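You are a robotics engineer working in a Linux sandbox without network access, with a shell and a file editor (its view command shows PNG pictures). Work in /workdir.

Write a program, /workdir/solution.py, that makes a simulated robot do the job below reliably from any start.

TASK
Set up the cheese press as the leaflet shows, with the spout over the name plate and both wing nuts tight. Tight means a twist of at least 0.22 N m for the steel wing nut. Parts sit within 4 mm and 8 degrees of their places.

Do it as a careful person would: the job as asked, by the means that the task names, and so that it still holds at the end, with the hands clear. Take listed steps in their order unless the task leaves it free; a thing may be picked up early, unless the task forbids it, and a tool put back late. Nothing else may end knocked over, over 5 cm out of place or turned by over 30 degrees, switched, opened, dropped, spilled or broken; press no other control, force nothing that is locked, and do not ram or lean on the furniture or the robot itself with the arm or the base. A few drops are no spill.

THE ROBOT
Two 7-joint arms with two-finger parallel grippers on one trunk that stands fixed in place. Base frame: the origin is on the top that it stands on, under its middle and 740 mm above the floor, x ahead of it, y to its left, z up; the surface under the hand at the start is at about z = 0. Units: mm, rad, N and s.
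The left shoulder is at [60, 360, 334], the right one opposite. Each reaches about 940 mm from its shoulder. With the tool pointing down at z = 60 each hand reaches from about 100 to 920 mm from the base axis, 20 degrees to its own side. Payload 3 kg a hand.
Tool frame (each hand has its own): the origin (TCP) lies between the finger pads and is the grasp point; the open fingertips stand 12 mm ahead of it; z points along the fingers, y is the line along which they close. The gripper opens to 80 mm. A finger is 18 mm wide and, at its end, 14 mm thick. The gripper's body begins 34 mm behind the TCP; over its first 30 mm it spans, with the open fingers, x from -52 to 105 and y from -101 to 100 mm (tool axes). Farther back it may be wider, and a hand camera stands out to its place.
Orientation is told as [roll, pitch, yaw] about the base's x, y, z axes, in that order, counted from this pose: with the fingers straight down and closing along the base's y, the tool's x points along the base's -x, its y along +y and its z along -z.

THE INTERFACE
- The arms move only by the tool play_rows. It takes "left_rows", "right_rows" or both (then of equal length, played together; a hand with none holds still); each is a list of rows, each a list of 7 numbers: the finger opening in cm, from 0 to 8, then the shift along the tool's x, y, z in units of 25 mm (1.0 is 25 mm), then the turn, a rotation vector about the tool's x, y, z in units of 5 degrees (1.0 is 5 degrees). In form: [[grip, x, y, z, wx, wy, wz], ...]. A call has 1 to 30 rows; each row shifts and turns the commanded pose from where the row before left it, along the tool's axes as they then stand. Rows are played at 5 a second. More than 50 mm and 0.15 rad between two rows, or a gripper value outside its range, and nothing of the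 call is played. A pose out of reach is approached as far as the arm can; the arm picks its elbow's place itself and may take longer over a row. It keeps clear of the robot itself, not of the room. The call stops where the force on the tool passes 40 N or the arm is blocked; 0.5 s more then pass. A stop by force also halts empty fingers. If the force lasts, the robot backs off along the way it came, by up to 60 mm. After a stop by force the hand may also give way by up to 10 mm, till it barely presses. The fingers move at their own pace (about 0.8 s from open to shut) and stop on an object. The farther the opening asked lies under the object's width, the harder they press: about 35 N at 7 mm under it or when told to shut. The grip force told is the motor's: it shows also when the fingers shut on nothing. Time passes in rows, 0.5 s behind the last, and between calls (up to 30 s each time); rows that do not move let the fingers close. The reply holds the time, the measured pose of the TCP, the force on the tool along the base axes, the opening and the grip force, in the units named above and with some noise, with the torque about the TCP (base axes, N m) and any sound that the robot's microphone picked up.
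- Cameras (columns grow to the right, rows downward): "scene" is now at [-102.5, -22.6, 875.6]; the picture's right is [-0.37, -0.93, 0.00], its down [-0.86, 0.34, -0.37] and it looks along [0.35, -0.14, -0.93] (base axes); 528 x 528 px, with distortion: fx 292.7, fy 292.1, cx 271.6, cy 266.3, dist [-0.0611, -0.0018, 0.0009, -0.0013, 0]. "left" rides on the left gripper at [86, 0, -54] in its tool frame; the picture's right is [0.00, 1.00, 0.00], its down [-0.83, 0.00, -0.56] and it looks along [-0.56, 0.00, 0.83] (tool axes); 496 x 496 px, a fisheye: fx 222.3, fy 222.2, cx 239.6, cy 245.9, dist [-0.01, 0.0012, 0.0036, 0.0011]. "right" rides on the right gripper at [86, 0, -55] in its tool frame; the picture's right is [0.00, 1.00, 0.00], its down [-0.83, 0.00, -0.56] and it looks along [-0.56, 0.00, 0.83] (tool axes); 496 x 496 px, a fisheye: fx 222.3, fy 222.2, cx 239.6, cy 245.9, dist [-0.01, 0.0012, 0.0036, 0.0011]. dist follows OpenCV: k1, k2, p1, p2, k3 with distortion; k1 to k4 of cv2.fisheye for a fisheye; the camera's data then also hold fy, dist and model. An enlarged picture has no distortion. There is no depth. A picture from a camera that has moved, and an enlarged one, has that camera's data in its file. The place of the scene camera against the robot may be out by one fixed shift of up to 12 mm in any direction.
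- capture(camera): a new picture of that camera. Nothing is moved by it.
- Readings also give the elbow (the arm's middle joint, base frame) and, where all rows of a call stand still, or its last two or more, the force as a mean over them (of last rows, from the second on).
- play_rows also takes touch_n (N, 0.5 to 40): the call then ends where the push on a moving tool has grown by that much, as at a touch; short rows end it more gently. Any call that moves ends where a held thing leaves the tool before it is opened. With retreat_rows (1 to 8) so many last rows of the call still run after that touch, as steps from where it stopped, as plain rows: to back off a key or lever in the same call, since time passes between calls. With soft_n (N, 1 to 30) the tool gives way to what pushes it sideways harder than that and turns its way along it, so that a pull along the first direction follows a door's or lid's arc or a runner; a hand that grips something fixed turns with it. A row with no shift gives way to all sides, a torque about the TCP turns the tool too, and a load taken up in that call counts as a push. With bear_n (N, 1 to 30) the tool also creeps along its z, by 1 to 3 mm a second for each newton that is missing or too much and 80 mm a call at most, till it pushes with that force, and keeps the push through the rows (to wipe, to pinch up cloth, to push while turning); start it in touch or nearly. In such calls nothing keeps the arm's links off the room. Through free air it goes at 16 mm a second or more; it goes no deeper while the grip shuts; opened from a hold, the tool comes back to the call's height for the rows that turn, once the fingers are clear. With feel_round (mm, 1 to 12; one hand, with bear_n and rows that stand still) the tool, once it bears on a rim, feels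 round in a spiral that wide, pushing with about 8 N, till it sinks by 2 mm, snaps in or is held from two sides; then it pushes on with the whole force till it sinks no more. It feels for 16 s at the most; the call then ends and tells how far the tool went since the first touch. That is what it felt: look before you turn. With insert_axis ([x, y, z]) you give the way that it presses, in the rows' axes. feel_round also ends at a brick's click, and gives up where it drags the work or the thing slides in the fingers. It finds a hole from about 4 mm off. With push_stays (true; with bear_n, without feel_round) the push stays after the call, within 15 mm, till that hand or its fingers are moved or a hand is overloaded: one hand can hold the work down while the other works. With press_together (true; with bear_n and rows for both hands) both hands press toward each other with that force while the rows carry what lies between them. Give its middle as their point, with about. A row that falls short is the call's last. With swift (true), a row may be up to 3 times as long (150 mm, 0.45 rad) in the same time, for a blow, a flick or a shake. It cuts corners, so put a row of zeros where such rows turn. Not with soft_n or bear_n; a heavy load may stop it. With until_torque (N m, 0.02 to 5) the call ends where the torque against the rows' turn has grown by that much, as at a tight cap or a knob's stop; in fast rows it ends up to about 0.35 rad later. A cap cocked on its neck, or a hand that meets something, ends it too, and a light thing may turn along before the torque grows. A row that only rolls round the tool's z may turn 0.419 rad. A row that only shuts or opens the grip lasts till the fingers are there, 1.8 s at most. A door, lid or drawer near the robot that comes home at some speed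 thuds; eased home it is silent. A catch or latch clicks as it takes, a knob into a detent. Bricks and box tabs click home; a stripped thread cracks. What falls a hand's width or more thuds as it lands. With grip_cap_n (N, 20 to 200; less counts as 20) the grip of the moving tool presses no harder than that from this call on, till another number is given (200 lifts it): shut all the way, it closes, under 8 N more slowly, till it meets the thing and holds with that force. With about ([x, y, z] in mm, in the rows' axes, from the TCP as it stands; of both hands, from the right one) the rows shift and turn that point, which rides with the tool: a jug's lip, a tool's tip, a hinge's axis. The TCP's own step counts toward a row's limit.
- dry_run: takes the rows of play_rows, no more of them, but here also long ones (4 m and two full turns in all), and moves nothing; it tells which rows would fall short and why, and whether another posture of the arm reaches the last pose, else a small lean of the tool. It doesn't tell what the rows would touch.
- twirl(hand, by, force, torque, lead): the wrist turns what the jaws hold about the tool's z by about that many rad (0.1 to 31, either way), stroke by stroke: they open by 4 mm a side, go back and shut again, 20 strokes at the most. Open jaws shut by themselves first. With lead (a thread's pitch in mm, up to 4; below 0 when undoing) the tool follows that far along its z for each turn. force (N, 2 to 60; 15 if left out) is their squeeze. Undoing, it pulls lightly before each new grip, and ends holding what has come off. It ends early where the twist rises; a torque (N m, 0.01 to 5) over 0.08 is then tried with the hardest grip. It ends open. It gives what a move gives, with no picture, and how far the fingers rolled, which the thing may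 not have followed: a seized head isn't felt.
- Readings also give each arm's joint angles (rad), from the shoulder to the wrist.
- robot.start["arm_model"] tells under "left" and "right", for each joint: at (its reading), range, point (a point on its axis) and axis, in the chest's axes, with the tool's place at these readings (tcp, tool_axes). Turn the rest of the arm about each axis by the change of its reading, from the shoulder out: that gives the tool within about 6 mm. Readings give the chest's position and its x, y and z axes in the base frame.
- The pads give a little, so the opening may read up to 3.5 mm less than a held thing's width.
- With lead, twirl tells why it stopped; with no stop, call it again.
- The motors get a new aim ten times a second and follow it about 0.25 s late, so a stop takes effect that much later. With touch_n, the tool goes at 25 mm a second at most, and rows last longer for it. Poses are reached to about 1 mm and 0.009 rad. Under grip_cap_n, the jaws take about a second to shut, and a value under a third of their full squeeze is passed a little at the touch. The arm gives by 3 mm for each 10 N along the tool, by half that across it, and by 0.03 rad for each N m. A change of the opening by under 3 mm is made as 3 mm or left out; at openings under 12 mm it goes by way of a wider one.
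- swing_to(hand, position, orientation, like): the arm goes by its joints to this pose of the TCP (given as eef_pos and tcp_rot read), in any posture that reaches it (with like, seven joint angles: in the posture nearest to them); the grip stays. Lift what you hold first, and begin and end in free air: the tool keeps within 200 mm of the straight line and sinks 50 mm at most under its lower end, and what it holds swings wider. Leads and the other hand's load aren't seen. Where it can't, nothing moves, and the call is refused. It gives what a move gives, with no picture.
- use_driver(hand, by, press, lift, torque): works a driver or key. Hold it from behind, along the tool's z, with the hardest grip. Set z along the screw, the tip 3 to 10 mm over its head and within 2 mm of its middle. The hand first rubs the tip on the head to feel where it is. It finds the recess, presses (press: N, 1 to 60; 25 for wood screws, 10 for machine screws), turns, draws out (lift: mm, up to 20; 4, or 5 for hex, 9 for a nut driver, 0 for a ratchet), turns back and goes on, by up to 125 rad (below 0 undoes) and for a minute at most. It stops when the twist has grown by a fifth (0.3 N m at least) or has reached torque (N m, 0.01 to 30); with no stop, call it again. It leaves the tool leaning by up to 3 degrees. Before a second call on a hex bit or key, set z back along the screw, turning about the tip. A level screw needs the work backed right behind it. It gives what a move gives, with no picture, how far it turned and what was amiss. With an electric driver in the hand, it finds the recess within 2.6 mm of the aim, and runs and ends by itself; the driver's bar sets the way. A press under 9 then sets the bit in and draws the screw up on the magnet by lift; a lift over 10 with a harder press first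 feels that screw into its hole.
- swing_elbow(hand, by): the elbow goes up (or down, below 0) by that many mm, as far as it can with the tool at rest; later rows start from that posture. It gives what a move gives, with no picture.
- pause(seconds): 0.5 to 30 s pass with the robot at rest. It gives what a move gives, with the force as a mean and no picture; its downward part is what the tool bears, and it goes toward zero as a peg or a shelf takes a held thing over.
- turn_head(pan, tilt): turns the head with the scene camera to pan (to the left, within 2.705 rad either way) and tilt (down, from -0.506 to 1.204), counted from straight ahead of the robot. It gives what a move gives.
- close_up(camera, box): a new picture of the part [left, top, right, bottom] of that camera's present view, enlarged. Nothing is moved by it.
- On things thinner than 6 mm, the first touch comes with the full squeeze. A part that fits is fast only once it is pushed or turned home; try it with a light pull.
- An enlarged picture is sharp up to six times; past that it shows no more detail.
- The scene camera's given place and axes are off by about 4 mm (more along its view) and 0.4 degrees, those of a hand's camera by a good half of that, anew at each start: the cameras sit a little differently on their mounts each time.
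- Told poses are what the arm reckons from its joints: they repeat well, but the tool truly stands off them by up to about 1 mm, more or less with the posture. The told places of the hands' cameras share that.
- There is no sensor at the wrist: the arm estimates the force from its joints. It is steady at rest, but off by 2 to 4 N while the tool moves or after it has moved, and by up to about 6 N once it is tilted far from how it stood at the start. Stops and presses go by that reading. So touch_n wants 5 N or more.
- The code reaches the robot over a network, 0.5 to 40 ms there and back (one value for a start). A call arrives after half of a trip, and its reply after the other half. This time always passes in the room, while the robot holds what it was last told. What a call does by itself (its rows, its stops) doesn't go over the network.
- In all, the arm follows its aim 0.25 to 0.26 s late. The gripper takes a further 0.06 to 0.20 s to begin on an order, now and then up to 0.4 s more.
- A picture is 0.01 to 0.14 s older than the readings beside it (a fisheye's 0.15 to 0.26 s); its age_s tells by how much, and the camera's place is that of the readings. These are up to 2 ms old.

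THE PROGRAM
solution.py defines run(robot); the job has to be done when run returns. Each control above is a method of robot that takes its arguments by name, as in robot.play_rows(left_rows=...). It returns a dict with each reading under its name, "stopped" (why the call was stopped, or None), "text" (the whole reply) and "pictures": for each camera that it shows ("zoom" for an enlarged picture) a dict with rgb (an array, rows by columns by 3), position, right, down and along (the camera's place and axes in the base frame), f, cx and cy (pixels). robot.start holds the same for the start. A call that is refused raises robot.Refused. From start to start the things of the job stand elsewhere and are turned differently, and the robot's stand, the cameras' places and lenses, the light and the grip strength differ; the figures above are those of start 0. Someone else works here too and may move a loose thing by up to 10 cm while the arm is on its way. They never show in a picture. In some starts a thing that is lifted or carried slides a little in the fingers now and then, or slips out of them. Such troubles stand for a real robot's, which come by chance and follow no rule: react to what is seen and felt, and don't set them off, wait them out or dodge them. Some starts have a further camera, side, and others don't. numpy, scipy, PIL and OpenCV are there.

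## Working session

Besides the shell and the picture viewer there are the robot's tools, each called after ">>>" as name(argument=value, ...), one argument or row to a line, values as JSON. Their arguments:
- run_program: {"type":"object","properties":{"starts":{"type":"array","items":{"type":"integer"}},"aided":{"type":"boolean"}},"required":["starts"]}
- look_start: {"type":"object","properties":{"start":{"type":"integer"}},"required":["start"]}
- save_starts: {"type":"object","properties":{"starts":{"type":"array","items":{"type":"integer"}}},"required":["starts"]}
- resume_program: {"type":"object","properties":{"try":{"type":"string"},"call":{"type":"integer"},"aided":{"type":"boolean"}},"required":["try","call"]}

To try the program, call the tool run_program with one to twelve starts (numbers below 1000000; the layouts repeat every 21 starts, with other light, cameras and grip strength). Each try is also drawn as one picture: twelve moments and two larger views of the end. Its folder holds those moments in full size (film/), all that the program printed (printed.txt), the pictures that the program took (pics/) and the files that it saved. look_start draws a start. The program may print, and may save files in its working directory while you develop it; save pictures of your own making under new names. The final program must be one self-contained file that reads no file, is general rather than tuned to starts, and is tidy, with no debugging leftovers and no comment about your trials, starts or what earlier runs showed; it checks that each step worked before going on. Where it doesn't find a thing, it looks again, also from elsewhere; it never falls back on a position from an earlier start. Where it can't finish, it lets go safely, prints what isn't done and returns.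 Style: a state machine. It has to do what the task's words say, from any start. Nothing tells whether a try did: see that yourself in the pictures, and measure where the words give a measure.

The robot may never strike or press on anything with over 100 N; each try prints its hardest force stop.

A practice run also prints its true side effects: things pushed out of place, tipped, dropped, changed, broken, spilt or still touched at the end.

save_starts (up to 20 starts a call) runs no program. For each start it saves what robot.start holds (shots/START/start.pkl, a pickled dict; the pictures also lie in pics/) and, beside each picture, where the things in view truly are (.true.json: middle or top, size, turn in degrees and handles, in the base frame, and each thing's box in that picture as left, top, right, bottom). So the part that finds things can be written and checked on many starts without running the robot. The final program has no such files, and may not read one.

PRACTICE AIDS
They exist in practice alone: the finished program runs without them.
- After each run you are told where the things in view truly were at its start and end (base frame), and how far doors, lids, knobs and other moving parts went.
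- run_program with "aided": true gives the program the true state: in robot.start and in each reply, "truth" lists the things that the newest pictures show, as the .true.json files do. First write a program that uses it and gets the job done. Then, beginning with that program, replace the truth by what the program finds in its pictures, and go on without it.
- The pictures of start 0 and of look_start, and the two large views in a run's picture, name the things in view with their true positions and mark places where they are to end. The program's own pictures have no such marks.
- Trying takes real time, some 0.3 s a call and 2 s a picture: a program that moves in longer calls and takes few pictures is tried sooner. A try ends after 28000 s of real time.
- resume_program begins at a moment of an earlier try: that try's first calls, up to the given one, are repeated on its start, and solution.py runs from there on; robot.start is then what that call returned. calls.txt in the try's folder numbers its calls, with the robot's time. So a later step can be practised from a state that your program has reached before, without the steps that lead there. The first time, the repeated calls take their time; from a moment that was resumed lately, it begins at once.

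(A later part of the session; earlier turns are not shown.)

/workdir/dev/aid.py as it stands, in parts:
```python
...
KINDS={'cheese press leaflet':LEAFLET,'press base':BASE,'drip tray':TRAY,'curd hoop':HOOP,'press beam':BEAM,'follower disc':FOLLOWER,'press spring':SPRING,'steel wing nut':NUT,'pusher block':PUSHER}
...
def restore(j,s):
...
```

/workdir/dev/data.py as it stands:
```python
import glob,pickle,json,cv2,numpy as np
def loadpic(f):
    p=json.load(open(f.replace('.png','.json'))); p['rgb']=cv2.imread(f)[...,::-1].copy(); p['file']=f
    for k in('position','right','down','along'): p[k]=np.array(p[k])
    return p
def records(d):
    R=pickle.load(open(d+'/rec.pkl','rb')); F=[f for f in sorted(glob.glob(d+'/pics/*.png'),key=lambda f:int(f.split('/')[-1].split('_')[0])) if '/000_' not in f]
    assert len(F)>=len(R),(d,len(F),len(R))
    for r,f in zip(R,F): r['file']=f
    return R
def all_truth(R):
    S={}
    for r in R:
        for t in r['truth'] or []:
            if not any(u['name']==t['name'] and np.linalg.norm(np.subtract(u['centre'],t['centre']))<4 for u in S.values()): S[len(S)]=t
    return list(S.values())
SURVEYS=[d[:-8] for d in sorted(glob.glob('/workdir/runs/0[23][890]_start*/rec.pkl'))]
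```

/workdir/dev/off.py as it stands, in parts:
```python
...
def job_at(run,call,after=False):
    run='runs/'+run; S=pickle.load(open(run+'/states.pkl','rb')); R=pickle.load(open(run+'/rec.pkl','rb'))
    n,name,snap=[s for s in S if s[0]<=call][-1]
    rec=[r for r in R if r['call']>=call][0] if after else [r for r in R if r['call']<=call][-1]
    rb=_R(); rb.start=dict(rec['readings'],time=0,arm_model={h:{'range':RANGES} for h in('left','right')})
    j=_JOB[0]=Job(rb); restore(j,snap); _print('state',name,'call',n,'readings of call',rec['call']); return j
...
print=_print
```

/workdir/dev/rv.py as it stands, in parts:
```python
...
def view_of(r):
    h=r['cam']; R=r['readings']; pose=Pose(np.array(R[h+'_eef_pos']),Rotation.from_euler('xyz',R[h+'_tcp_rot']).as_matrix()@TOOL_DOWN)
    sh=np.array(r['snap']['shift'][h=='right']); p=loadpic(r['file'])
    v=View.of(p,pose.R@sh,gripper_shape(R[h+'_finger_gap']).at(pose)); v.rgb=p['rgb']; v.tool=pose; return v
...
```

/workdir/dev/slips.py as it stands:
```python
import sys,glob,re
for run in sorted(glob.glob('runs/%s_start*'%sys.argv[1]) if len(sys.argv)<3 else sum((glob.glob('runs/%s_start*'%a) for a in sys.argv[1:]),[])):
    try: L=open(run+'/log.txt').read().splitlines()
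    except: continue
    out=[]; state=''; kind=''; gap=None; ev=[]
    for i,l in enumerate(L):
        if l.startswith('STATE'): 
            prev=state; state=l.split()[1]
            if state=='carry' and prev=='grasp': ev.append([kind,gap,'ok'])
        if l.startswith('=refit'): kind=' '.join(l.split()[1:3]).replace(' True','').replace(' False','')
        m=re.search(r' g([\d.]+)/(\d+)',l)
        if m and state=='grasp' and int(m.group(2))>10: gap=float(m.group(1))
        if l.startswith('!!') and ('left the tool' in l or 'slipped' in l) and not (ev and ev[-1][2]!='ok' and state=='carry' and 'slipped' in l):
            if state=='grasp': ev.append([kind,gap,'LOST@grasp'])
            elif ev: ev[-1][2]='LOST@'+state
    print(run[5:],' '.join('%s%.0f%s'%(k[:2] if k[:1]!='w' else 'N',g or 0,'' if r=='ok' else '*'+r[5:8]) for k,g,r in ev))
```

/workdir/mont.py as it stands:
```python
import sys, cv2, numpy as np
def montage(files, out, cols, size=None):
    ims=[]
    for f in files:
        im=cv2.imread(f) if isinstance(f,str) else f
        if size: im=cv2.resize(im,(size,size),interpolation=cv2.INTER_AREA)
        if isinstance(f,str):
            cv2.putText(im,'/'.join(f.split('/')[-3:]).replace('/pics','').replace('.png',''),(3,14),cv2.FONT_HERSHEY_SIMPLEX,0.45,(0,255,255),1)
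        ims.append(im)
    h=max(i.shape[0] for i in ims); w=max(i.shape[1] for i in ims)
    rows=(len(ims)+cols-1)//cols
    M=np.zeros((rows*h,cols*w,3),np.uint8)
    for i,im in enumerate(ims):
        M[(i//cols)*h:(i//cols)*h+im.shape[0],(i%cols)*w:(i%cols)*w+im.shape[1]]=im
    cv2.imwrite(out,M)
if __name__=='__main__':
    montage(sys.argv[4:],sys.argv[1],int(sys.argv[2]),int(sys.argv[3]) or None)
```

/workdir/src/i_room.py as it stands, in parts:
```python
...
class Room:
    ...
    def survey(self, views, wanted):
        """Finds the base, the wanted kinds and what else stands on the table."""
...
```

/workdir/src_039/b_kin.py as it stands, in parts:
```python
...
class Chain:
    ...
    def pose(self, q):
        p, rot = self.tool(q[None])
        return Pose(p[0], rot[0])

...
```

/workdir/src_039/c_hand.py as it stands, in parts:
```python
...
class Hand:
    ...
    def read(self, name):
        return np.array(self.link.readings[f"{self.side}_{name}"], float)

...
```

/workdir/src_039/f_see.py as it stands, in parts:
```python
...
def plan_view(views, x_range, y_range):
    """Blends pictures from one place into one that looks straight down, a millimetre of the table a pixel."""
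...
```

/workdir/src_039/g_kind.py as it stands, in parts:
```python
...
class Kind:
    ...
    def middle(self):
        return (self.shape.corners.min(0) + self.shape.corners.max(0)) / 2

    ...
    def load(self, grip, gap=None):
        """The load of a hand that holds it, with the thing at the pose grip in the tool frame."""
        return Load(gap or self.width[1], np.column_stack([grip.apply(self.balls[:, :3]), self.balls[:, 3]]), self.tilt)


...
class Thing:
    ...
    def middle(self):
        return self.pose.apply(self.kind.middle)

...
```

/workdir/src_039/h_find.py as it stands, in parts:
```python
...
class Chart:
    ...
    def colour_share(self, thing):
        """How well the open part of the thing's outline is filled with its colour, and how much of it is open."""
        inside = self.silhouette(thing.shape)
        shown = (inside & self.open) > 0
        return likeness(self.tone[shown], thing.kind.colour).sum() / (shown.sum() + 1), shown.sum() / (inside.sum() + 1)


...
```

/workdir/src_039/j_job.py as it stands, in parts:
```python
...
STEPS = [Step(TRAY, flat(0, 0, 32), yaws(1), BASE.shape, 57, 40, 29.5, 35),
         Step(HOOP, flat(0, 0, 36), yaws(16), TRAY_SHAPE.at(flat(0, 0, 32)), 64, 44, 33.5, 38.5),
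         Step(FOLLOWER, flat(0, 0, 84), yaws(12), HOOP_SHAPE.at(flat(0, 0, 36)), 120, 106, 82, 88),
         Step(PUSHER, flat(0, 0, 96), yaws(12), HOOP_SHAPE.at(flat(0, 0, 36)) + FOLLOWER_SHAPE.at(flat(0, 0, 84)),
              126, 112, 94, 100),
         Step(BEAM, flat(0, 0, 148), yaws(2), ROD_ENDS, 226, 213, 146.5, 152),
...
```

```bash
cd /workdir; cat dev/off.py | head -80; python3 dev/slips.py 039 | tail -25 | cut -c1-200
```

```text
# offline job from a recorded run: job_at(run, call) gives the job restored at the last state entered before that call
import sys; sys.path[:0]=['/workdir/dev']
exec(open("/workdir/dev/rv.py").read())
class _R:
    class Refused(Exception): pass
def job_at(run,call,after=False):
    run='runs/'+run; S=pickle.load(open(run+'/states.pkl','rb')); R=pickle.load(open(run+'/rec.pkl','rb'))
    n,name,snap=[s for s in S if s[0]<=call][-1]
    rec=[r for r in R if r['call']>=call][0] if after else [r for r in R if r['call']<=call][-1]
    rb=_R(); rb.start=dict(rec['readings'],time=0,arm_model={h:{'range':RANGES} for h in('left','right')})
    j=_JOB[0]=Job(rb); restore(j,snap); _print('state',name,'call',n,'readings of call',rec['call']); return j
def breakdown(j,h,q,load,other):
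    fingers = np.vstack([FINGER_BALLS + (0, load.gap / 2, 0, 0)] * 2); fingers[len(FINGER_BALLS):, 1] *= -1
    carried = np.vstack([HAND_BALLS, fingers, load.balls]); C=h.chain.balls(q[None],carried)[0]; r=np.r_[LINK_BALLS[:,4],carried[:,3]]
    L=len(LINK_BALLS); tr=int((LINK_BALLS[:,0]<2).sum()); o={}
    for i,s in enumerate(ROBOT_SOLIDS):
        d=prism_distance(C[tr:],[s])-r[tr:]
        if d.min()<20: o['rs%d'%i]=(round(float(d.min()),1),int(d.argmin()+tr-L))
    d=C[:L+len(HAND_BALLS),2]-r[:L+len(HAND_BALLS)]; o['table']=(round(float(d.min()),1),int(d.argmin()-L))
    D=np.linalg.norm(C[L-8:,None]-C[None,:tr],axis=2)-r[L-8:,None]-r[:tr]; o['trunk']=round(float(D.min()-13),1)
    fa=int((LINK_BALLS[:,0]<5).sum()); D=np.linalg.norm(C[L:,None]-C[None,tr:fa],axis=2)-r[L:,None]-r[tr:fa]; o['fore']=round(float(D.min()+5),1)
    M=j.planner.other(h).chain.balls(other[None],WHOLE_HAND)[0]; D=np.linalg.norm(C[:,None]-M[None],axis=2)-r[:,None]-np.r_[LINK_BALLS[:,4],WHOLE_HAND[:,3]]
    a,b=np.unravel_index(D.argmin(),D.shape); o['mate']=(round(float(D.min()),1),int(a-L),int(b))
    for k,v in j.planner.solids.items():
        d=prism_distance(C,v)-r
        if d.min()<15: o[getattr(getattr(k,'kind',k),'name',k)]=(round(float(d.min()),1),int(d.argmin()-L))
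    return o
print=_print
039_start108 dr3 cu3 fo23 pu42 be34*car be0*gra be34 sp17 sp18 N0*gra N15 N41 N41
039_start109 dr3 cu3 fo23 pu42 be34 sp17 sp17 N41 N41
039_start110 dr3 cu4 fo23*car fo23 pu41 be34 sp17 sp17 N41 N41
039_start111 dr5 cu0*gra cu3 fo23 pu42 be34 sp18*car sp17 sp0*gra sp17 N41 N41
039_start112 dr3 cu4 fo23 pu42 be34 sp17 sp18 N41 N41
039_start114 dr4 cu4 fo23 pu42 be34 sp16 sp18 N41 N41
039_start115 dr0*gra dr4 cu0*gra cu4 fo23 pu41 be34 sp17 sp17 N41*gra N41 N0*gra N41
039_start117 dr3 dr4 dr3 cu5 fo23 pu41 be34 sp17 sp17 N41 N41
039_start118 dr3 cu4 fo23 pu42 be34 sp17 sp17 N41 N15 N41
039_start119 dr4 cu4 fo23 pu42 be34 sp17 sp17 N41 N41
039_start121 dr5 cu3 fo23 pu41 be34 be34 sp17 sp17 N41 N41
039_start122 dr4 cu4 fo23 pu41 be34 be34 sp17 sp0*gra sp16 N41 N41
```

```bash
cd /workdir; awk '/STATE tighten/{n++} n==2' runs/039_start111/log.txt | grep "until_torque\|=stroke" | cut -c1-260 | head -40
```

```text
  #887 play_ l t994.4 p[501.2, 338.3, 222.7] r[-0.002, 0.0, -1.614] F[-1.5, 2.0, -2.5] T[-0.22, -0.22, 0.22] g17.8/7 {'until_torque': 0.45}   
  #888 play_ l t1000.2 p[500.9, 338.1, 222.6] r[0.0, 0.001, -2.988] F[-1.9, 0.6, -0.2] T[0.06, -0.38, 0.51] g19.1/9 {'until_torque': 0.45}   
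=stroke (0.07, 0.45) 3.07 False z 202.3
  #893 play_ l t1008.0 p[501.3, 338.6, 222.5] r[0.0, -0.002, 0.058] F[-1.2, -0.2, -1.3] T[0.12, -0.4, 0.0] g21.1/0 {'until_torque': 0.45} ['stopped in row 8 (left hand): the torque grew by the amount asked; the commanded pose is now the measured one']  
=stroke (0.07, 0.45) 0.09 False z 202.3
  #898 play_ l t1014.0 p[501.4, 338.9, 223.1] r[-0.002, -0.002, -0.103] F[-1.2, 1.2, -1.7] T[-0.08, -0.31, 0.35] g17.8/8 {'until_torque': 0.45} ['stopped in row 9 (left hand): the torque grew by the amount asked; the commanded pose is now the measured one']  
=stroke (0.07, 0.45) 0.16 True z 202.2
  #903 play_ l t1023.8 p[500.8, 338.4, 222.9] r[0.005, 0.002, -0.911] F[-1.2, 1.8, -1.2] T[0.12, -0.26, 0.31] g17.8/11 {'until_torque': 0.55} ['stopped in row 18 (left hand): the torque grew by the amount asked; the commanded pose is now the measured one']  
=stroke (0.07, 0.55) 0.81 True z 202.1
  #908 play_ l t1030.1 p[501.1, 338.4, 222.8] r[0.003, -0.003, -1.123] F[0.2, 1.1, -2.2] T[-0.04, -0.42, 0.43] g18.6/11 {'until_torque': 0.55} ['stopped in row 10 (left hand): the torque grew by the amount asked; the commanded pose is now the measured one']  
=stroke (0.07, 0.55) 0.21 True z 202.0
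  #913 play_ l t1036.3 p[501.0, 338.7, 222.3] r[0.002, -0.004, -1.293] F[0.5, -0.1, -1.7] T[0.11, -0.26, 0.38] g19.1/11 {'until_torque': 0.55} ['stopped in row 9 (left hand): the torque grew by the amount asked; the commanded pose is now the measured one']  
=stroke (0.07, 0.55) 0.17 True z 202.0
  #918 play_ l t1042.2 p[501.2, 338.4, 223.1] r[0.0, 0.002, -1.461] F[-1.0, -0.3, -0.8] T[-0.07, -0.31, 0.29] g19.1/10 {'until_torque': 0.55} ['stopped in row 9 (left hand): the torque grew by the amount asked; the commanded pose is now the measured one']  
=stroke (0.07, 0.55) 0.17 True z 202.0
  #923 play_ l t1048.2 p[501.0, 338.5, 222.9] r[-0.002, 0.0, -1.541] F[-1.0, 1.4, -1.3] T[0.07, -0.17, 0.7] g20.8/15 {'until_torque': 0.55} ['stopped in row 9 (left hand): the torque grew by the amount asked; the commanded pose is now the measured one']  
=stroke (0.07, 0.55) 0.08 True z 201.9
```

```bash
cd /workdir; grep -n "STATE\|=plan\|!!\|=let_in\|=refit" runs/039_start117/log.txt | cut -c1-190 | sed -n '1,48p'; cat dev/rv.py | head -60
```

```text
1:STATE start call 0 t0 placed 0 setbacks 0
14:STATE survey call 13 t12 placed 0 setbacks 0
42:STATE read_plate call 29 t17 placed 0 setbacks 0
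51:STATE choose call 34 t30 placed 0 setbacks 0
52:=plan drip tray left cost 11.3 (2.4 4.8) press grasp [ 33. -56.  22.] lean 0.30 [-0.49  0.17  0.29  2.68  2.35 -0.49 -0.62] [-0.69 -0.81  0.74  2.72  0.6   1.44 -3.03]
54:STATE approach call 34 t30 placed 0 setbacks 0
63:=refit drip tray True m0.90 n46 at [233.  493.2  10. ] err [-0.  -0.8  0. ] yaw 83/84.0 tilt 0/0
69:=refit drip tray True m0.87 n47 at [233.8 493.3  10. ] err [ 0.8 -0.7  0. ] yaw 83/84.0 tilt 0/0
71:STATE grasp call 45 t49 placed 0 setbacks 0
81:STATE carry call 54 t60 placed 0 setbacks 0
91:STATE seat call 62 t69 placed 0 setbacks 0
111:=let_in drip tray True foot 33.4
115:STATE check call 79 t86 placed 0 setbacks 0
120:=refit drip tray True m0.77 n46 at [373.1 258.9  42. ] err [ 1.1 -0.1 -0. ] yaw 179/180.0 tilt 0/0
122:STATE choose call 82 t89 placed 0 setbacks 1
123:=plan drip tray right cost 4.6 (0.2 3.6) RELAY grasp [17. 63. 22.] lean 0.00 [ 1.07  0.26  0.    1.87 -0.    1.01 -1.78] [ 0.37  0.09 -0.    2.65  0.    0.4   0.63]
125:STATE approach call 82 t89 placed 0 setbacks 1
133:=refit drip tray True m0.91 n32 at [371.2 258.2  42. ] err [-0.8 -0.8 -0. ] yaw 179/180.0 tilt 0/0
141:=refit drip tray True m0.89 n36 at [372.9 258.1  42. ] err [ 0.9 -0.9 -0. ] yaw 179/180.0 tilt 0/0
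143:STATE grasp call 94 t119 placed 0 setbacks 1
153:STATE carry call 103 t130 placed 0 setbacks 1
160:STATE lay_down call 108 t137 placed 0 setbacks 1
170:STATE survey call 116 t145 placed 0 setbacks 1
204:STATE choose call 137 t155 placed 0 setbacks 1
205:=plan drip tray right cost 1.0 (0.1 0.2) press grasp [17. 63. 22.] lean 0.00 [ 0.88  0.1  -0.47  2.65  0.12  0.4   0.54] [ 1.07  0.26 -0.    1.87  0.    1.01 -1.8 ]
207:STATE approach call 137 t155 placed 0 setbacks 1
214:=refit drip tray True m0.95 n27 at [ 439.  -283.2   10. ] err [-1.  -0.2  0. ] yaw 0/1.0 tilt 0/0
221:=refit drip tray True m0.92 n36 at [ 439.2 -283.5   10. ] err [-0.8 -0.5  0. ] yaw 0/1.0 tilt 0/0
223:STATE grasp call 147 t173 placed 0 setbacks 1
233:STATE carry call 156 t182 placed 0 setbacks 1
240:STATE seat call 161 t190 placed 0 setbacks 1
262:=let_in drip tray True foot 32.2
266:STATE check call 180 t208 placed 0 setbacks 1
272:=refit drip tray True m0.88 n44 at [374.2 259.4  42. ] err [ 1.2 -0.6 -0. ] yaw 179/180.0 tilt 0/0
274:STATE choose call 184 t211 placed 1 setbacks 0
275:=plan curd hoop right cost 0.6 (0.0 0.3) press grasp [ 0. 44. 70.] lean 0.00 [ 0.84  0.04  0.    2.53 -0.    0.57 -2.04] [ 1.09  0.28  0.    1.72 -0.    1.14 -1.64]
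277:STATE approach call 184 t211 placed 1 setbacks 0
283:=refit curd hoop True m0.82 n134 at [377.   28.8  37.5] err [-1.  -0.2 -0.5] yaw 165/162.0 tilt 0/0
289:=refit curd hoop True m0.81 n120 at [377.4  29.   37.5] err [-0.6 -0.  -0.5] yaw 165/162.0 tilt 0/0
291:STATE grasp call 194 t222 placed 1 setbacks 0
301:STATE carry call 203 t231 placed 1 setbacks 0
306:STATE seat call 206 t234 placed 1 setbacks 0
328:=let_in curd hoop True foot 36.0
332:STATE check call 225 t252 placed 1 setbacks 0
337:=refit curd hoop True m0.77 n124 at [372.8 245.1  73.5] err [-0.2  0.1 -0.5] yaw 156/157.0 tilt 0/0
339:STATE choose call 229 t256 placed 2 setbacks 0
340:=plan follower right cost 1.6 (0.8 0.2) press grasp [ 0.  0. 30.] lean 0.00 [ 0.7  -0.09 -0.    2.87 -0.    0.37 -1.92] [ 1.1   0.45 -0.    1.57  0.    1.12 -2.55]
342:STATE approach call 229 t256 placed 2 setbacks 0
# recorded views of whole runs
import sys,glob,os,pickle; sys.path[:0]=['/workdir','/workdir/dev']; os.chdir('/workdir')
for _f in sorted(glob.glob('/workdir/src/*.py'))+['dev/aid.py']: exec(compile(open(_f).read(),_f,'exec'))
log=lambda *a:None
from data import loadpic,records
def view_of(r):
    h=r['cam']; R=r['readings']; pose=Pose(np.array(R[h+'_eef_pos']),Rotation.from_euler('xyz',R[h+'_tcp_rot']).as_matrix()@TOOL_DOWN)
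    sh=np.array(r['snap']['shift'][h=='right']); p=loadpic(r['file'])
    v=View.of(p,pose.R@sh,gripper_shape(R[h+'_finger_gap']).at(pose)); v.rgb=p['rgb']; v.tool=pose; return v
def held_of(r):
    g=_up(r['snap']['poses']['grip'])
    return NOTHING if g is None else BYNAME[r['snap']['plan']['thing'][0]].shape.at(view_of(r).tool@g)
def true_of(r,name):
    T=[t for t in r['truth'] or [] if KINDS.get(t['name']) is BYNAME[name]]; return T
def draw(v,shapes,cover=NOTHING,scale=2,crop=None):
    im=cv2.resize(v.rgb[...,::-1].copy(),None,fx=scale,fy=scale,interpolation=cv2.INTER_CUBIC)
    for s,c in zip(shapes,((0,0,255),(255,0,0),(0,255,0))):
        for p in v.project(v.outline(s,cover)[0])[0]: cv2.circle(im,tuple(((p+.5)*scale-.5).round().astype(int).tolist()),1,c,-1)
    return im if crop is None else im[crop[1]*scale:crop[3]*scale,crop[0]*scale:crop[2]*scale]
```

```bash
cd /workdir; sed -n '42,50p;81,121p' runs/039_start117/log.txt | cut -c1-200
```

```text
STATE read_plate call 29 t17 placed 0 setbacks 0
  #30 swing r t27.1 p[370.2, 85.6, 249.5] r[-0.004, -0.002, 1.56] F[0.0, 1.3, 2.0] T[-0.3, -0.05, 0.18] g80.0/0   qerr 0.04 [ 0.93  0.08  0.04  2.19 -0.01  0.86 -0.59]
  #31 play_ r t28.2 p[370.7, 85.6, 190.6] r[-0.003, -0.002, 1.559] F[-0.6, 0.9, -0.1] T[-0.24, -0.13, 0.17] g80.0/0    
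  #33 pic 19 {'camera': 'right'}
  #34 play_ r t30.4 p[370.3, 85.1, 249.7] r[-0.002, -0.004, 1.559] F[-1.4, 1.6, -0.9] T[-0.3, -0.12, 0.13] g80.0/0    
   locate m0.83 n242 moved [ 1.7 -1.7  0. ] -0.4deg
=press True at [374.3 243.7 111.1] err [ 1.3 -2.3  1.1] yaw -1/180.0 tilt 0/0
=grey -1 0.009052932
   cpu read_plate 0.6
STATE carry call 54 t60 placed 0 setbacks 0
  #56 pic 23 {'camera': 'left'}
=grip drip tray [0.78, 0.75, 0.52, 0.71, 0.37, 0.32, 0.72, 0.43, 0.31, 0.62, 0.62, 0.71, 0.73, 0.74, 0.61] [ 5.1 62.9 22.7] at [234.8 495.6  99.5] err [ 0.8 -2.4 -0.5] yaw 80/80.0 tilt 0/0
  #57 swing_to REFUSED swing_to was refused: it found no way there; nothing moved {'hand': 'left', 'position': [503.00506949589726, 394.4029335521904, 230.01433077239005], 'orientation': [-0.066224914
  #58 swing_to REFUSED swing_to was refused: it found no way there; nothing moved {'hand': 'left', 'position': [435.0369986363288, 500.27824729686597, 158.07123849224968], 'orientation': [-0.280205190
  #59 swing l t62.9 p[362.4, 524.4, 127.7] r[-0.174, -0.276, 1.438] F[-0.4, 0.5, -2.5] T[-0.09, -0.2, -0.15] g3.4/26   qerr 0.02 [-0.46  0.06  0.31  2.7   2.1  -0.27 -0.88]
  #60 swing l t64.0 p[434.9, 499.8, 158.2] r[-0.283, -0.382, 0.878] F[0.6, -0.3, -1.8] T[0.0, 0.06, -0.08] g3.4/26   qerr 0.02 [-0.46 -0.04  0.34  2.71  1.85 -0.03 -1.16]
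  #61 swing l t65.9 p[502.8, 394.5, 229.9] r[-0.07, -0.642, -0.402] F[0.9, -1.6, -1.2] T[-0.01, 0.27, 0.08] g3.4/26   qerr 0.05 [-0.36 -0.25  0.31  2.72  1.38  0.41 -1.71]
  #62 swing l t68.6 p[342.8, 298.4, 277.8] r[-0.002, -0.304, -2.585] F[3.4, 0.4, -1.7] T[0.17, 0.4, 0.01] g3.4/26   qerr 0.01 [-0.35 -0.67  0.43  2.75  0.43  1.32 -2.79]
   cpu carry 0.5
STATE seat call 62 t69 placed 0 setbacks 0
  #64 pic 24 {'camera': 'left'}
=grip drip tray [0.76, 0.57, 0.55, 0.49, 0.3, 0.66, 0.44, 0.33, 0.61, 0.62, 0.65, 0.76, 0.66, 0.58] [ 5.  63.3 22.5] at [375.4 257.6 264.7] err [ 2.4  0.6 -0.3] yaw 178/179.0 tilt 0/0
   locate m0.86 n260 moved [-0.7  1.7  0. ] 0.2deg
=press True at [373.6 245.4 111.1] err [ 0.6 -0.6  1.1] yaw 179/180.0 tilt 0/0
  #65 play_ l t70.7 p[340.7, 299.9, 277.2] r[0.007, -0.302, -2.571] F[3.2, 0.5, -1.8] T[0.09, 0.41, 0.05] g3.4/26    
  #66 play_ l t73.4 p[340.6, 300.0, 79.1] r[0.007, -0.302, -2.571] F[0.4, 0.7, -2.3] T[-0.02, 0.05, 0.21] g3.4/26    
  #68 pic 25 {'camera': 'left'}
=grip drip tray [0.72, 0.5, 0.59, 0.47, 0.3, 0.67, 0.45, 0.31, 0.61, 0.58, 0.64, 0.72, 0.69, 0.54] [ 5.  63.3 22.5] at [373.6 259.6  66.9] err [ 2.6  1.6 -0.1] yaw 179/-180.0 tilt 0/0
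   locate m0.73 n66 moved [ 2.3 -1.9  0. ] -0.0deg
   locate m0.74 n66 moved [-0.1  0.   0. ] -0.0deg
  #69 play_ l t75.4 p[342.8, 297.8, 79.6] r[0.007, -0.302, -2.572] F[1.0, 0.5, -2.4] T[-0.06, 0.17, 0.17] g3.4/26    
  #70 play_ l t76.1 p[342.7, 297.8, 79.6] r[0.007, -0.302, -2.571] F[1.2, 0.6, -2.3] T[-0.07, 0.18, 0.18] g3.4/26    
  #71 play_ l t76.8 p[343.6, 298.2, 79.1] r[0.007, -0.302, -2.571] F[0.9, 0.6, -2.9] T[-0.1, 0.15, 0.19] g3.4/26    
  #72 play_ l t77.6 p[343.4, 298.1, 79.6] r[0.007, -0.302, -2.572] F[0.9, 0.5, -2.6] T[-0.06, 0.13, 0.19] g3.4/26    
  #73 play_ l t79.9 p[343.4, 297.8, 62.4] r[0.007, -0.302, -2.571] F[0.8, 0.6, -1.7] T[0.1, 0.17, 0.06] g3.4/26 {'touch_n': 6.0}   
  #74 play_ l t80.6 p[343.1, 298.0, 58.4] r[0.01, -0.302, -2.572] F[0.5, 1.4, 0.2] T[0.15, 0.18, 0.02] g3.4/26 {'touch_n': 6.0}   
  #75 play_ l t81.9 p[343.0, 298.6, 55.7] r[0.014, -0.304, -2.574] F[0.9, 0.7, 0.2] T[0.0, 0.09, 0.01] g3.4/26 {'touch_n': 6.0} ["stopped in row 3 (left hand): the force on the tool changed by as much
  #76 play_ l t82.6 p[343.3, 298.4, 56.3] r[0.01, -0.306, -2.574] F[-0.9, 3.4, 0.0] T[0.01, 0.17, -0.04] g3.4/26    
  #77 play_ l t83.9 p[343.2, 298.5, 55.8] r[0.009, -0.295, -2.573] F[0.5, 1.3, 0.3] T[-0.09, 0.13, -0.02] g3.4/26 {'touch_n': 6.0} ["stopped in row 3 (left hand): the force on the tool changed by as m
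=let_in drip tray True foot 33.4
  #78 play_ l t84.8 p[343.7, 297.9, 55.1] r[0.009, -0.295, -2.573] F[1.7, 0.7, 1.2] T[-0.05, 0.21, -0.01] g16.4/0    
  #79 play_ l t86.1 p[343.6, 297.7, 95.0] r[0.009, -0.295, -2.573] F[1.3, 0.9, -0.4] T[-0.01, 0.15, -0.22] g16.4/0    
   cpu seat 0.7
STATE check call 79 t86 placed 0 setbacks 0
  #81 pic 26 {'camera': 'left'}
  #82 play_ l t89.4 p[344.9, 296.8, 278.1] r[0.0, -0.297, -2.569] F[1.3, 0.3, -0.9] T[-0.04, 0.24, -0.12] g16.4/0    
   locate m0.77 n237 moved [-3.1  1.3  0. ] -0.5deg
   locate m0.77 n46 moved [-0.  -0.7  0. ] 0.0deg
=refit drip tray True m0.77 n46 at [373.1 258.9  42. ] err [ 1.1 -0.1 -0. ] yaw 179/180.0 tilt 0/0
   cpu check 0.3
```

```bash
cd /workdir; cat > /tmp/s1.py <<'E'
exec(open('/workdir/dev/off.py').read())
def survey_views(run,call):
    R=[r for r in records('runs/'+run) if r['tag']=='survey' and r['call']>call][:14]
    out=[]
    for k in (0,7):
        vs_=[view_of(r) for r in R[k:k+7]]
        y=vs_[0].camera.p[1].round()
        out.append(plan_view(vs_,(-100,900),(y-660,y+660)))
    return out,R
if __name__=='__main__':
    run,call=sys.argv[1],int(sys.argv[2])
    j=job_at(run,call,True); V,R=survey_views(run,call)
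    wanted=[s.kind for s in STEPS[len(j.room.placed):]]
    _find=find
    def find(kind,charts,*a):
        f=_find(kind,charts,*a)
        if kind in wanted:
            for t in f[:8]: print(kind.name,'%.2f'%t.match,t.middle.round(),'z-axis %.2f'%t.pose.R[2,2],[np.round(c.colour_share(t),2) for c in charts])
            for i,c in enumerate(charts):
                im=np.clip(c.tone[...,0]*110+110,0,255).astype(np.uint8); im=cv2.cvtColor(im,cv2.COLOR_GRAY2BGR); im[c.open==0,0]=255
                cv2.imwrite('/tmp/ch%d.png'%i,cv2.resize(im,None,fx=2,fy=2))
        return f
    j.room.survey(V,wanted)
    print([(t.kind.name,t.middle.round(),round(t.match,2)) for t in j.room.loose]); print(np.round(j.room.clutter))
E
sed -n 1,200p src/f_see.py | sed -n '1,200p'; python3 /tmp/s1.py 039_start108 622; python3 mont.py /tmp/m.png 2 700 /tmp/ch0.png /tmp/ch1.png
```

```text
# ---------------------------------------------------------------------------------------------
# Pictures, and fitting shapes to them
# ---------------------------------------------------------------------------------------------
def tones(rgb):
    """Brightness, redness and yellowness as logarithms, so that exposure and cast only shift them."""
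    red, green, blue = cv2.split(np.log(rgb.astype(np.float32) + 6))
    return cv2.merge([(red + 2 * green + blue) / 4, red - green, (red + green) / 2 - blue])


class View:
    """A picture's tones with its camera, and what is known to stand in the way."""

    def __init__(self, tone, camera, focal, centre, bend=None, cover=NOTHING):
        self.tone, self.camera, self.cover = tone, camera, cover
        self.focal, self.centre, self.bend = np.array(focal, float), np.array(centre, float), bend
        self.cache = {}

    @classmethod
    def of(cls, picture, shift=NONE, cover=NOTHING):
        axes = np.column_stack([picture[name] for name in ("right", "down", "along")])
        camera = Pose(picture["position"] + shift, Rotation.from_matrix(axes).as_matrix())
        return cls(tones(picture["rgb"]), camera, (picture["f"], picture.get("fy", picture["f"])),
                   (picture["cx"], picture["cy"]), picture.get("dist"), cover)

    def behind(self, shape):
        """The same picture, with the shape in the way too."""
        return View(self.tone, self.camera, self.focal, self.centre, self.bend, self.cover + shape)

    def smeared(self, points, span):
        """The same picture, averaged over the span as that shows at the most central of the points."""
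        pixels, ends = self.project(points)[0], self.project(points + span)[0]
        way = (ends - pixels)[np.linalg.norm(pixels - len(self.tone) / 2, axis=1).argmin()]
        shifted = [cv2.warpAffine(self.tone, np.column_stack([np.eye(2), way * part]), self.tone.shape[1::-1],
                                  borderMode=cv2.BORDER_REPLICATE) for part in np.linspace(-0.45, 0.45, 10)]
        return View(np.mean(shifted, 0), self.camera, self.focal, self.centre, self.bend, self.cover)

    def project(self, points):
        """Pixels of the points, and which of them lie in the picture."""
        local = (points - self.camera.p) @ self.camera.R
        if self.bend is None:
            plane, inside = local[..., :2] / np.maximum(local[..., 2:], 1), local[..., 2] > 1
        else:
            off = np.linalg.norm(local[..., :2], axis=-1, keepdims=True) + 1e-9
            angle = np.arctan2(off, local[..., 2:])
            plane = local[..., :2] / off * angle * np.polyval([*self.bend[::-1], 1], angle ** 2)
            inside = angle[..., 0] < FISHEYE_ANGLE
        pixels = plane * self.focal + self.centre
        return pixels, inside & (pixels > 1).all(-1) & (pixels < np.array(self.tone.shape[1::-1]) - 2).all(-1)

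    def place(self, pixels, z):
        """Where the rays of a picture without distortion meet the height z."""
        plane = (np.asarray(pixels, float) - self.centre) / self.focal
        rays = np.concatenate([plane, np.ones_like(plane[..., :1])], -1) @ self.camera.R.T
        return self.camera.p + rays * (z - self.camera.p[2]) / rays[..., 2:]

    def grain(self, points, directions):
        """Millimetres per pixel at the points, along the directions."""
        return 0.1 / (np.linalg.norm(self.project(points + 0.1 * directions)[0] - self.project(points)[0], axis=-1) + 1e-9)

    def blurred(self, blur):
        if ("tone", blur) not in self.cache:
            self.cache["tone", blur] = cv2.GaussianBlur(self.tone * EDGE_TONES, (0, 0), blur)
        return self.cache["tone", blur]

    def grain_field(self, blur):
        """The direction of the edges as vectors of the doubled angle, near 1 long on a clear edge."""
        if ("field", blur) not in self.cache:
            dx, dy = (cv2.Sobel(self.blurred(blur), -1, *order, scale=blur / 8) for order in ((1, 0), (0, 1)))
            xx, yy, xy = (dx * dx).sum(2), (dy * dy).sum(2), (dx * dy).sum(2)
            field = cv2.merge([xx - yy, 2 * xy]) / (xx + yy + FAINT_EDGE ** 2)[..., None]
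            self.cache["field", blur] = cv2.GaussianBlur(field, (0, 0), blur * 0.7)
        return self.cache["field", blur]

    def outline(self, shape, cover=NOTHING):
        outline = shape.outline(self.camera.p, self.cover + cover)
        inside = self.project(outline[0])[1]
        return [column[inside] for column in outline]


FISHEYE_ANGLE = 1.05
EDGE_TONES = np.array([1.0, 2.0, 1.2], np.float32)
FAINT_EDGE = 0.03
SEEN, SURE, PULL = 0.5, 0.68, 0.01
BLURS = np.array([0.8, 1.3, 2.0, 3.0, 4.5, 7.0])


def sample(image, pixels):
    """The image at rows of pixels."""
    return cv2.remap(image, pixels.astype(np.float32), None, cv2.INTER_LINEAR, borderMode=cv2.BORDER_REPLICATE)


def blur_for(pixels):
    return float(BLURS[np.abs(np.log(BLURS / pixels)).argmin()])


def edge_offsets(view, points, tangents, across, reach):
    """For each edge sample, how far across it the picture's edge lies (mm), and how clear that is."""
    grain = view.grain(points, across)
    reach = np.maximum(reach, 2.5 * grain)
    blur = blur_for(np.median(reach / grain) / 7)
    steps = np.linspace(-1, 1, 25)
    ends = [view.project(points + way * reach[:, None] * across)[0] for way in (-1, 0, 1)]
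    along = unit(view.project(points + 0.1 * tangents)[0] - ends[1] + 1e-9) * blur * 1.5
    pixels = ends[1][:, None] + (ends[2] - ends[0])[:, None] / 2 * steps[:, None]
    profile = sum(sample(view.blurred(blur), pixels + way * along[:, None]) for way in (-1, 0, 1)) / 3
    slope = np.linalg.norm(np.gradient(profile, axis=1), axis=2) * (12 * blur * grain / reach)[:, None]
    left, middle, right = slope[:, :-2], slope[:, 1:-1], slope[:, 2:]
    clear = middle ** 2 / (middle ** 2 + FAINT_EDGE ** 2) * ((middle > left) & (middle >= right))
    rows, best = np.arange(len(points)), (clear * middle ** 0.3 * np.exp(-1.5 * steps[1:-1] ** 2)).argmax(1)
    left, middle, right = left[rows, best], middle[rows, best], right[rows, best]
    between = np.clip((right - left) / (2 * (2 * middle - left - right) + 1e-9), -0.5, 0.5)
    return (steps[best + 1] + between / 12) * reach, clear[rows, best], grain


@dataclass
class Fit:
    pose: Pose
    match: float
    count: float


ON_TABLE = np.array([20.0, 20, 0, 0, 0, 0.3])
ROUND_ON_TABLE = np.array([20.0, 20, 0, 0, 0, 0])


def refine(shape, pose, views, freedom, reach, axes=np.eye(3), cover=NOTHING):
    """Moves the shape onto the pictures' edges. The freedom gives the spread of its shifts and turns in the axes."""
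    middle = shape.edges[:, :3].mean(0)
    total, match, count = np.zeros(6), 0.0, 0.0
    for span in (*np.geomspace(reach, min(reach, 0.9), 5), 0.9):
        centre, placed, rows = pose.apply(middle), shape.at(pose), []
        for view in views:
            points, tangents, across, weight, _ = view.outline(placed, cover)
            if len(points) > 3:
                offset, clear, grain = edge_offsets(view, points, tangents, across, span)
                levers = np.hstack([across @ axes, np.cross(points - centre, across) @ axes]) * freedom
                rows.append(np.column_stack([levers, offset, weight, clear, np.maximum(grain * 0.8, span / 4 + 0.1)]))
        if not rows:
            return Fit(pose, 0.0, 0.0)
        rows = np.vstack(rows)
        levers, (offset, weight, clear, noise) = rows[:, :6], rows[:, 6:].T
        step = np.zeros(6)
        for width in (4.0, 2.5, 1.5, 1.5):
            trust = weight * clear / (1 + ((offset - levers @ step) / (width * noise)) ** 2) ** 2 / (3 * noise) ** 2
            step = np.linalg.solve(levers.T * trust @ levers + np.eye(6), levers.T * trust @ offset - total)
        total += step
        rot = turn(axes @ (step * freedom)[3:], 1.0)
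        pose = Pose(centre + axes @ (step * freedom)[:3] + rot @ (pose.p - centre), rot @ pose.R)
        count = weight.sum()
        match = (weight * clear * np.exp(-((offset - levers @ step) / (2 * noise)) ** 2)).sum() / count
    return Fit(pose, match, count)


def scan(shape, guesses, views, reach, cover=NOTHING, keep=3):
    """Slides each guess over the level ground within the reach; gives the poses that meet the most edges."""
    found = []
    grains = [float(view.grain(guesses[0].p, view.camera.R[:, 0])) for view in views]
    pitch = max(reach / 9, 1.5 * min(grains))
    line_of = np.arange(-np.ceil(reach / pitch), np.ceil(reach / pitch) + 1) * pitch
    shifts = np.array([(x, y, 0) for x in line_of for y in line_of if np.hypot(x, y) <= reach + pitch])
    for guess in guesses:
        score, total = np.zeros(len(shifts)), 0.0
        for view, grain in zip(views, grains):
            points, tangents, _, weight, _ = view.outline(shape.at(guess), cover)
            if len(points) < 8:
                continue
            pixels = view.project(points)[0]
            along, east, north = ((view.project(points + way * 0.1)[0] - pixels) * 10
                                  for way in (tangents, *np.eye(3)[:2]))
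            angle = 2 * np.arctan2(along[:, 0], -along[:, 1])
            moved = pixels + shifts[:, :1, None] * east + shifts[:, 1:2, None] * north
            field = sample(view.grain_field(blur_for(0.6 * pitch / grain)), moved)
            score += np.einsum("gnk,kn->g", field, weight * [np.cos(angle), np.sin(angle)])
            total += weight.sum()
        for _ in range(2 if total else 0):
            best = score.argmax()
            found.append((score[best] / (total + 5), guess.shifted(shifts[best])))
            score[np.linalg.norm(shifts - shifts[best], axis=1) < 3 * pitch] = -np.inf
    return [pose for _, pose in sorted(found, key=lambda entry: -entry[0])[:keep]], pitch


def plan_view(views, x_range, y_range):
    """Blends pictures from one place into one that looks straight down, a millimetre of the table a pixel."""
    eye = views[0].camera.p
    x, y = np.meshgrid(np.arange(*x_range, dtype=np.float32), np.arange(*y_range, dtype=np.float32)[::-1])
    ground = np.stack([x, y, np.zeros_like(x)], -1)
    total, weights = np.zeros(ground.shape, np.float32), np.zeros(x.shape, np.float32)
    for view in views:
        pixels, inside = view.project(ground)
        tone = sample(view.tone, pixels)
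        shared = inside & (weights > 0)
        if shared.any():
            tone += np.median(total[shared][::17] / weights[shared][::17, None] - tone[shared][::17], axis=0)
        border = np.minimum(pixels, np.array(view.tone.shape[1::-1]) - pixels).min(-1)
        weight = inside * (np.clip(border / 30, 0, 1) * (view.focal[0] / 300) ** 3 if view.bend is None else 0.01)
        total += tone * weight[..., None]
        weights += weight
    camera = Pose(eye, np.diag([1.0, -1.0, -1.0]))
    return View(total / (weights[..., None] + 1e-9), camera, (eye[2], eye[2]), (eye[0] - x[0, 0], y[0, 0] - eye[1]),
                cover=views[0].cover)
state survey call 622 readings of call 625
wing nut 0.65 [670. 594.   8.] z-axis 0.00 [array([0.39, 0.99]), array([0., 0.])]
wing nut 0.27 [216. 129.   8.] z-axis 0.00 [array([0.11, 0.99]), array([0.17, 0.99])]
wing nut 0.16 [ -68. -469.    8.] z-axis 0.00 [array([0., 0.]), array([0.82, 0.67])]
wing nut 0.06 [-43. 469.   8.] z-axis 0.00 [array([0.1 , 0.53]), array([0., 0.])]
wing nut 0.65 [670. 597.   8.] z-axis 0.00 [array([0.35, 0.99]), array([0., 0.])]
wing nut 0.63 [671. 580.   7.] z-axis -0.48 [array([0.41, 0.99]), array([0., 0.])]
wing nut 0.62 [673. 581.  11.] z-axis 1.00 [array([0.39, 0.99]), array([0., 0.])]
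wing nut 0.45 [666. 573.   8.] z-axis 0.00 [array([0.27, 0.99]), array([0., 0.])]
wing nut 0.37 [215. 132.   7.] z-axis -0.48 [array([0.12, 0.99]), array([0.2 , 0.99])]
wing nut 0.36 [217. 128.  11.] z-axis 1.00 [array([0.18, 0.99]), array([0.19, 0.99])]
wing nut 0.32 [217. 128.  11.] z-axis 1.00 [array([0.2 , 0.98]), array([0.19, 0.99])]
wing nut 0.27 [215. 131.   8.] z-axis 0.00 [array([0.13, 0.99]), array([0.17, 0.99])]
[('wing nut', array([671., 580.,   7.]), np.float64(0.63))]
[[ 553.  816.    1.   72.   44.   12.    0.  175.    0.]
 [ 716.  741.    1.   88.   45.   12.    0.  175.    0.]
 [ 657. -439.    1.   46.   67.   12.    0.  175.    0.]
 [ 688.  614.    2.   34.   20.   12.    0.  126.    0.]
 [ 701.  558.    0.   34.   15.   12.    0.   98.    0.]
 [ 217.  127.    0.   15.    9.   12.    0.   69.    0.]]
```

View /tmp/m.png

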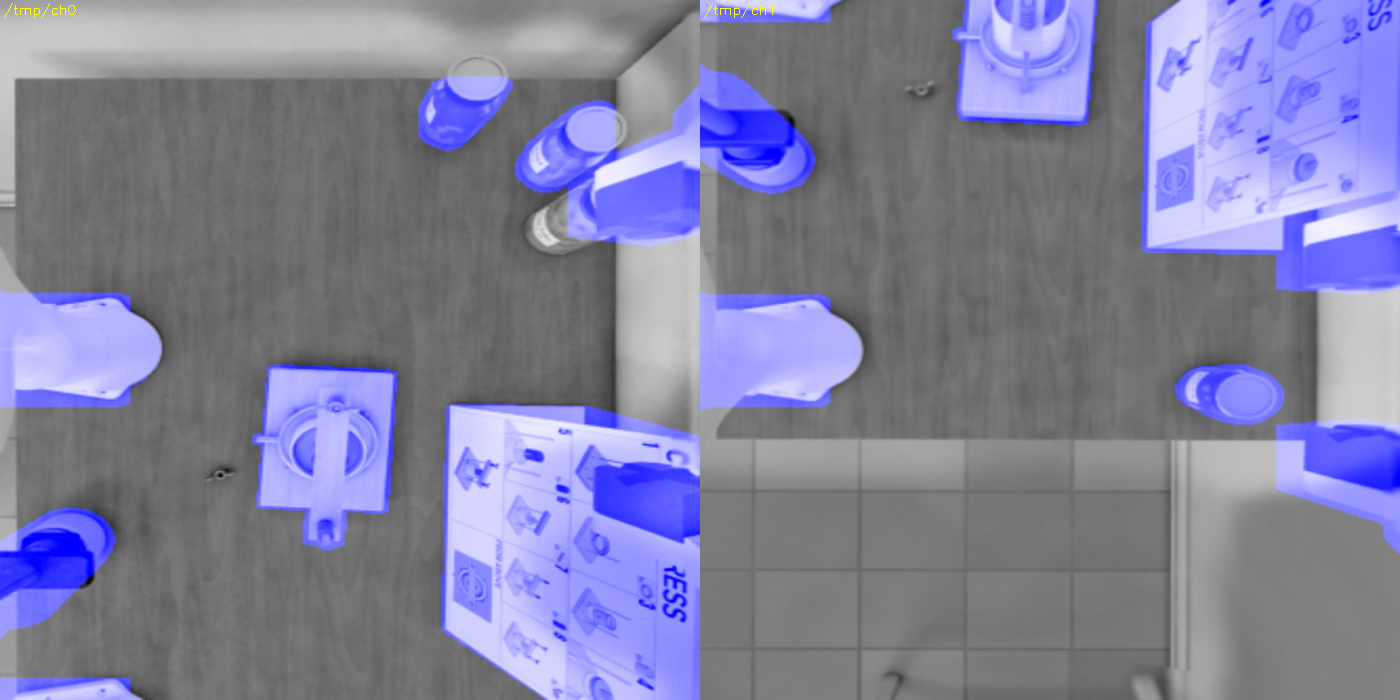

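```bash
cd /workdir; nproc; free -g | head -2; df -h /workdir | tail -1; cat > dev/sv.py <<'E'
# all recorded surveys: candidates with features, labelled by the truth
exec(open('/workdir/dev/off.py').read())
from multiprocessing import Pool
cv2.setNumThreads(1)
def surveys(run):
    S=pickle.load(open('runs/%s/states.pkl'%run,'rb')); R=records('runs/'+run)
    for i,(n,name,snap) in enumerate(S):
        if name!='survey': continue
        end=S[i+1][0] if i+1<len(S) else 1e9
        rr=[r for r in R if r['tag']=='survey' and n<r['call']<=end]
        if len(rr)>=14: yield n,rr[:14]
def views_of(rr):
    out=[]
    for k in (0,7):
        v=[view_of(r) for r in rr[k:k+7]]; y=v[0].camera.p[1].round()
        out.append(plan_view(v,(-100,900),(y-660,y+660)))
    return out
def truth_of(rr):
    T=[]
    for r in rr:
        for t in r['truth'] or []:
            if t['name'] in KINDS and not any(u['name']==t['name'] and np.linalg.norm(np.subtract(u['centre'],t['centre']))<8 for u in T): T.append(t)
    return T
def one(run):
    import io,contextlib
    out=[]
    try:
      for n,rr in surveys(run):
        with contextlib.redirect_stdout(io.StringIO()): j=job_at(run,n,True)
        S=pickle.load(open('runs/%s/states.pkl'%run,'rb')); restore(j,[s for s in S if s[0]==n and s[1]=='survey'][-1][2])
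        wanted=[s.kind for s in STEPS[len(j.room.placed):]]; T=truth_of(rr)
        j.room.doubted=[]
        j.room.survey(views_of(rr),wanted)
        L=[]
        for t in j.room.loose:
            c=[u for u in T if KINDS[u['name']] is t.kind]
            u=min(c,key=lambda u:np.linalg.norm(u['centre']-t.middle)) if c else None
            L.append((t.kind.name,round(float(t.match),2),t.middle.round().tolist(),round(float(np.linalg.norm(u['centre']-t.middle)),1) if u else 999,u and u['tilt'],round(float(np.degrees(np.arccos(np.clip(t.pose.R[2,2],-1,1)))))))
        P=[p.middle for p in j.room.placed]
        M=[(u['name'],u['centre'],u['tilt']) for u in T if KINDS[u['name']] in wanted and not any(np.linalg.norm(u['centre']-m)<12 for m in P+[t.middle for t in j.room.loose if t.kind is KINDS[u['name']]])]
        out.append((run,n,L,M))
    except Exception as e:
        import traceback; print(run,traceback.format_exc()[-300:])
    return out
if __name__=='__main__':
    runs=sorted(os.path.basename(r) for p in sys.argv[1:] for r in glob.glob('runs/%s*'%p) if os.path.exists(r+'/states.pkl'))
    res=[x for o in Pool(os.cpu_count()).map(one,runs,1) for x in o]
    pickle.dump(res,open('/tmp/sv.pkl','wb'))
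    print(len(res),'surveys')
    for run,n,L,M in res:
        bad=[l for l in L if l[3]>12 or l[1]<0.45 or (l[4] is not None and abs(l[4]-l[5])>35 and l[0]!='spring')]
        if bad or M: print(run,n,'BAD',bad,'MISSED',M)
E
time python3 dev/sv.py 035 036 037 039 2>&1 | cut -c1-260 | tail -70
```

```text
2
               total        used        free      shared  buff/cache   available
Mem:               3           0           3           0           0           3
/dev/vda        252G  6.7G   75G   9% /
Still running in the background as job /tmp/bash_jobs.1000/7b38e789e012 (pid 13919).
```

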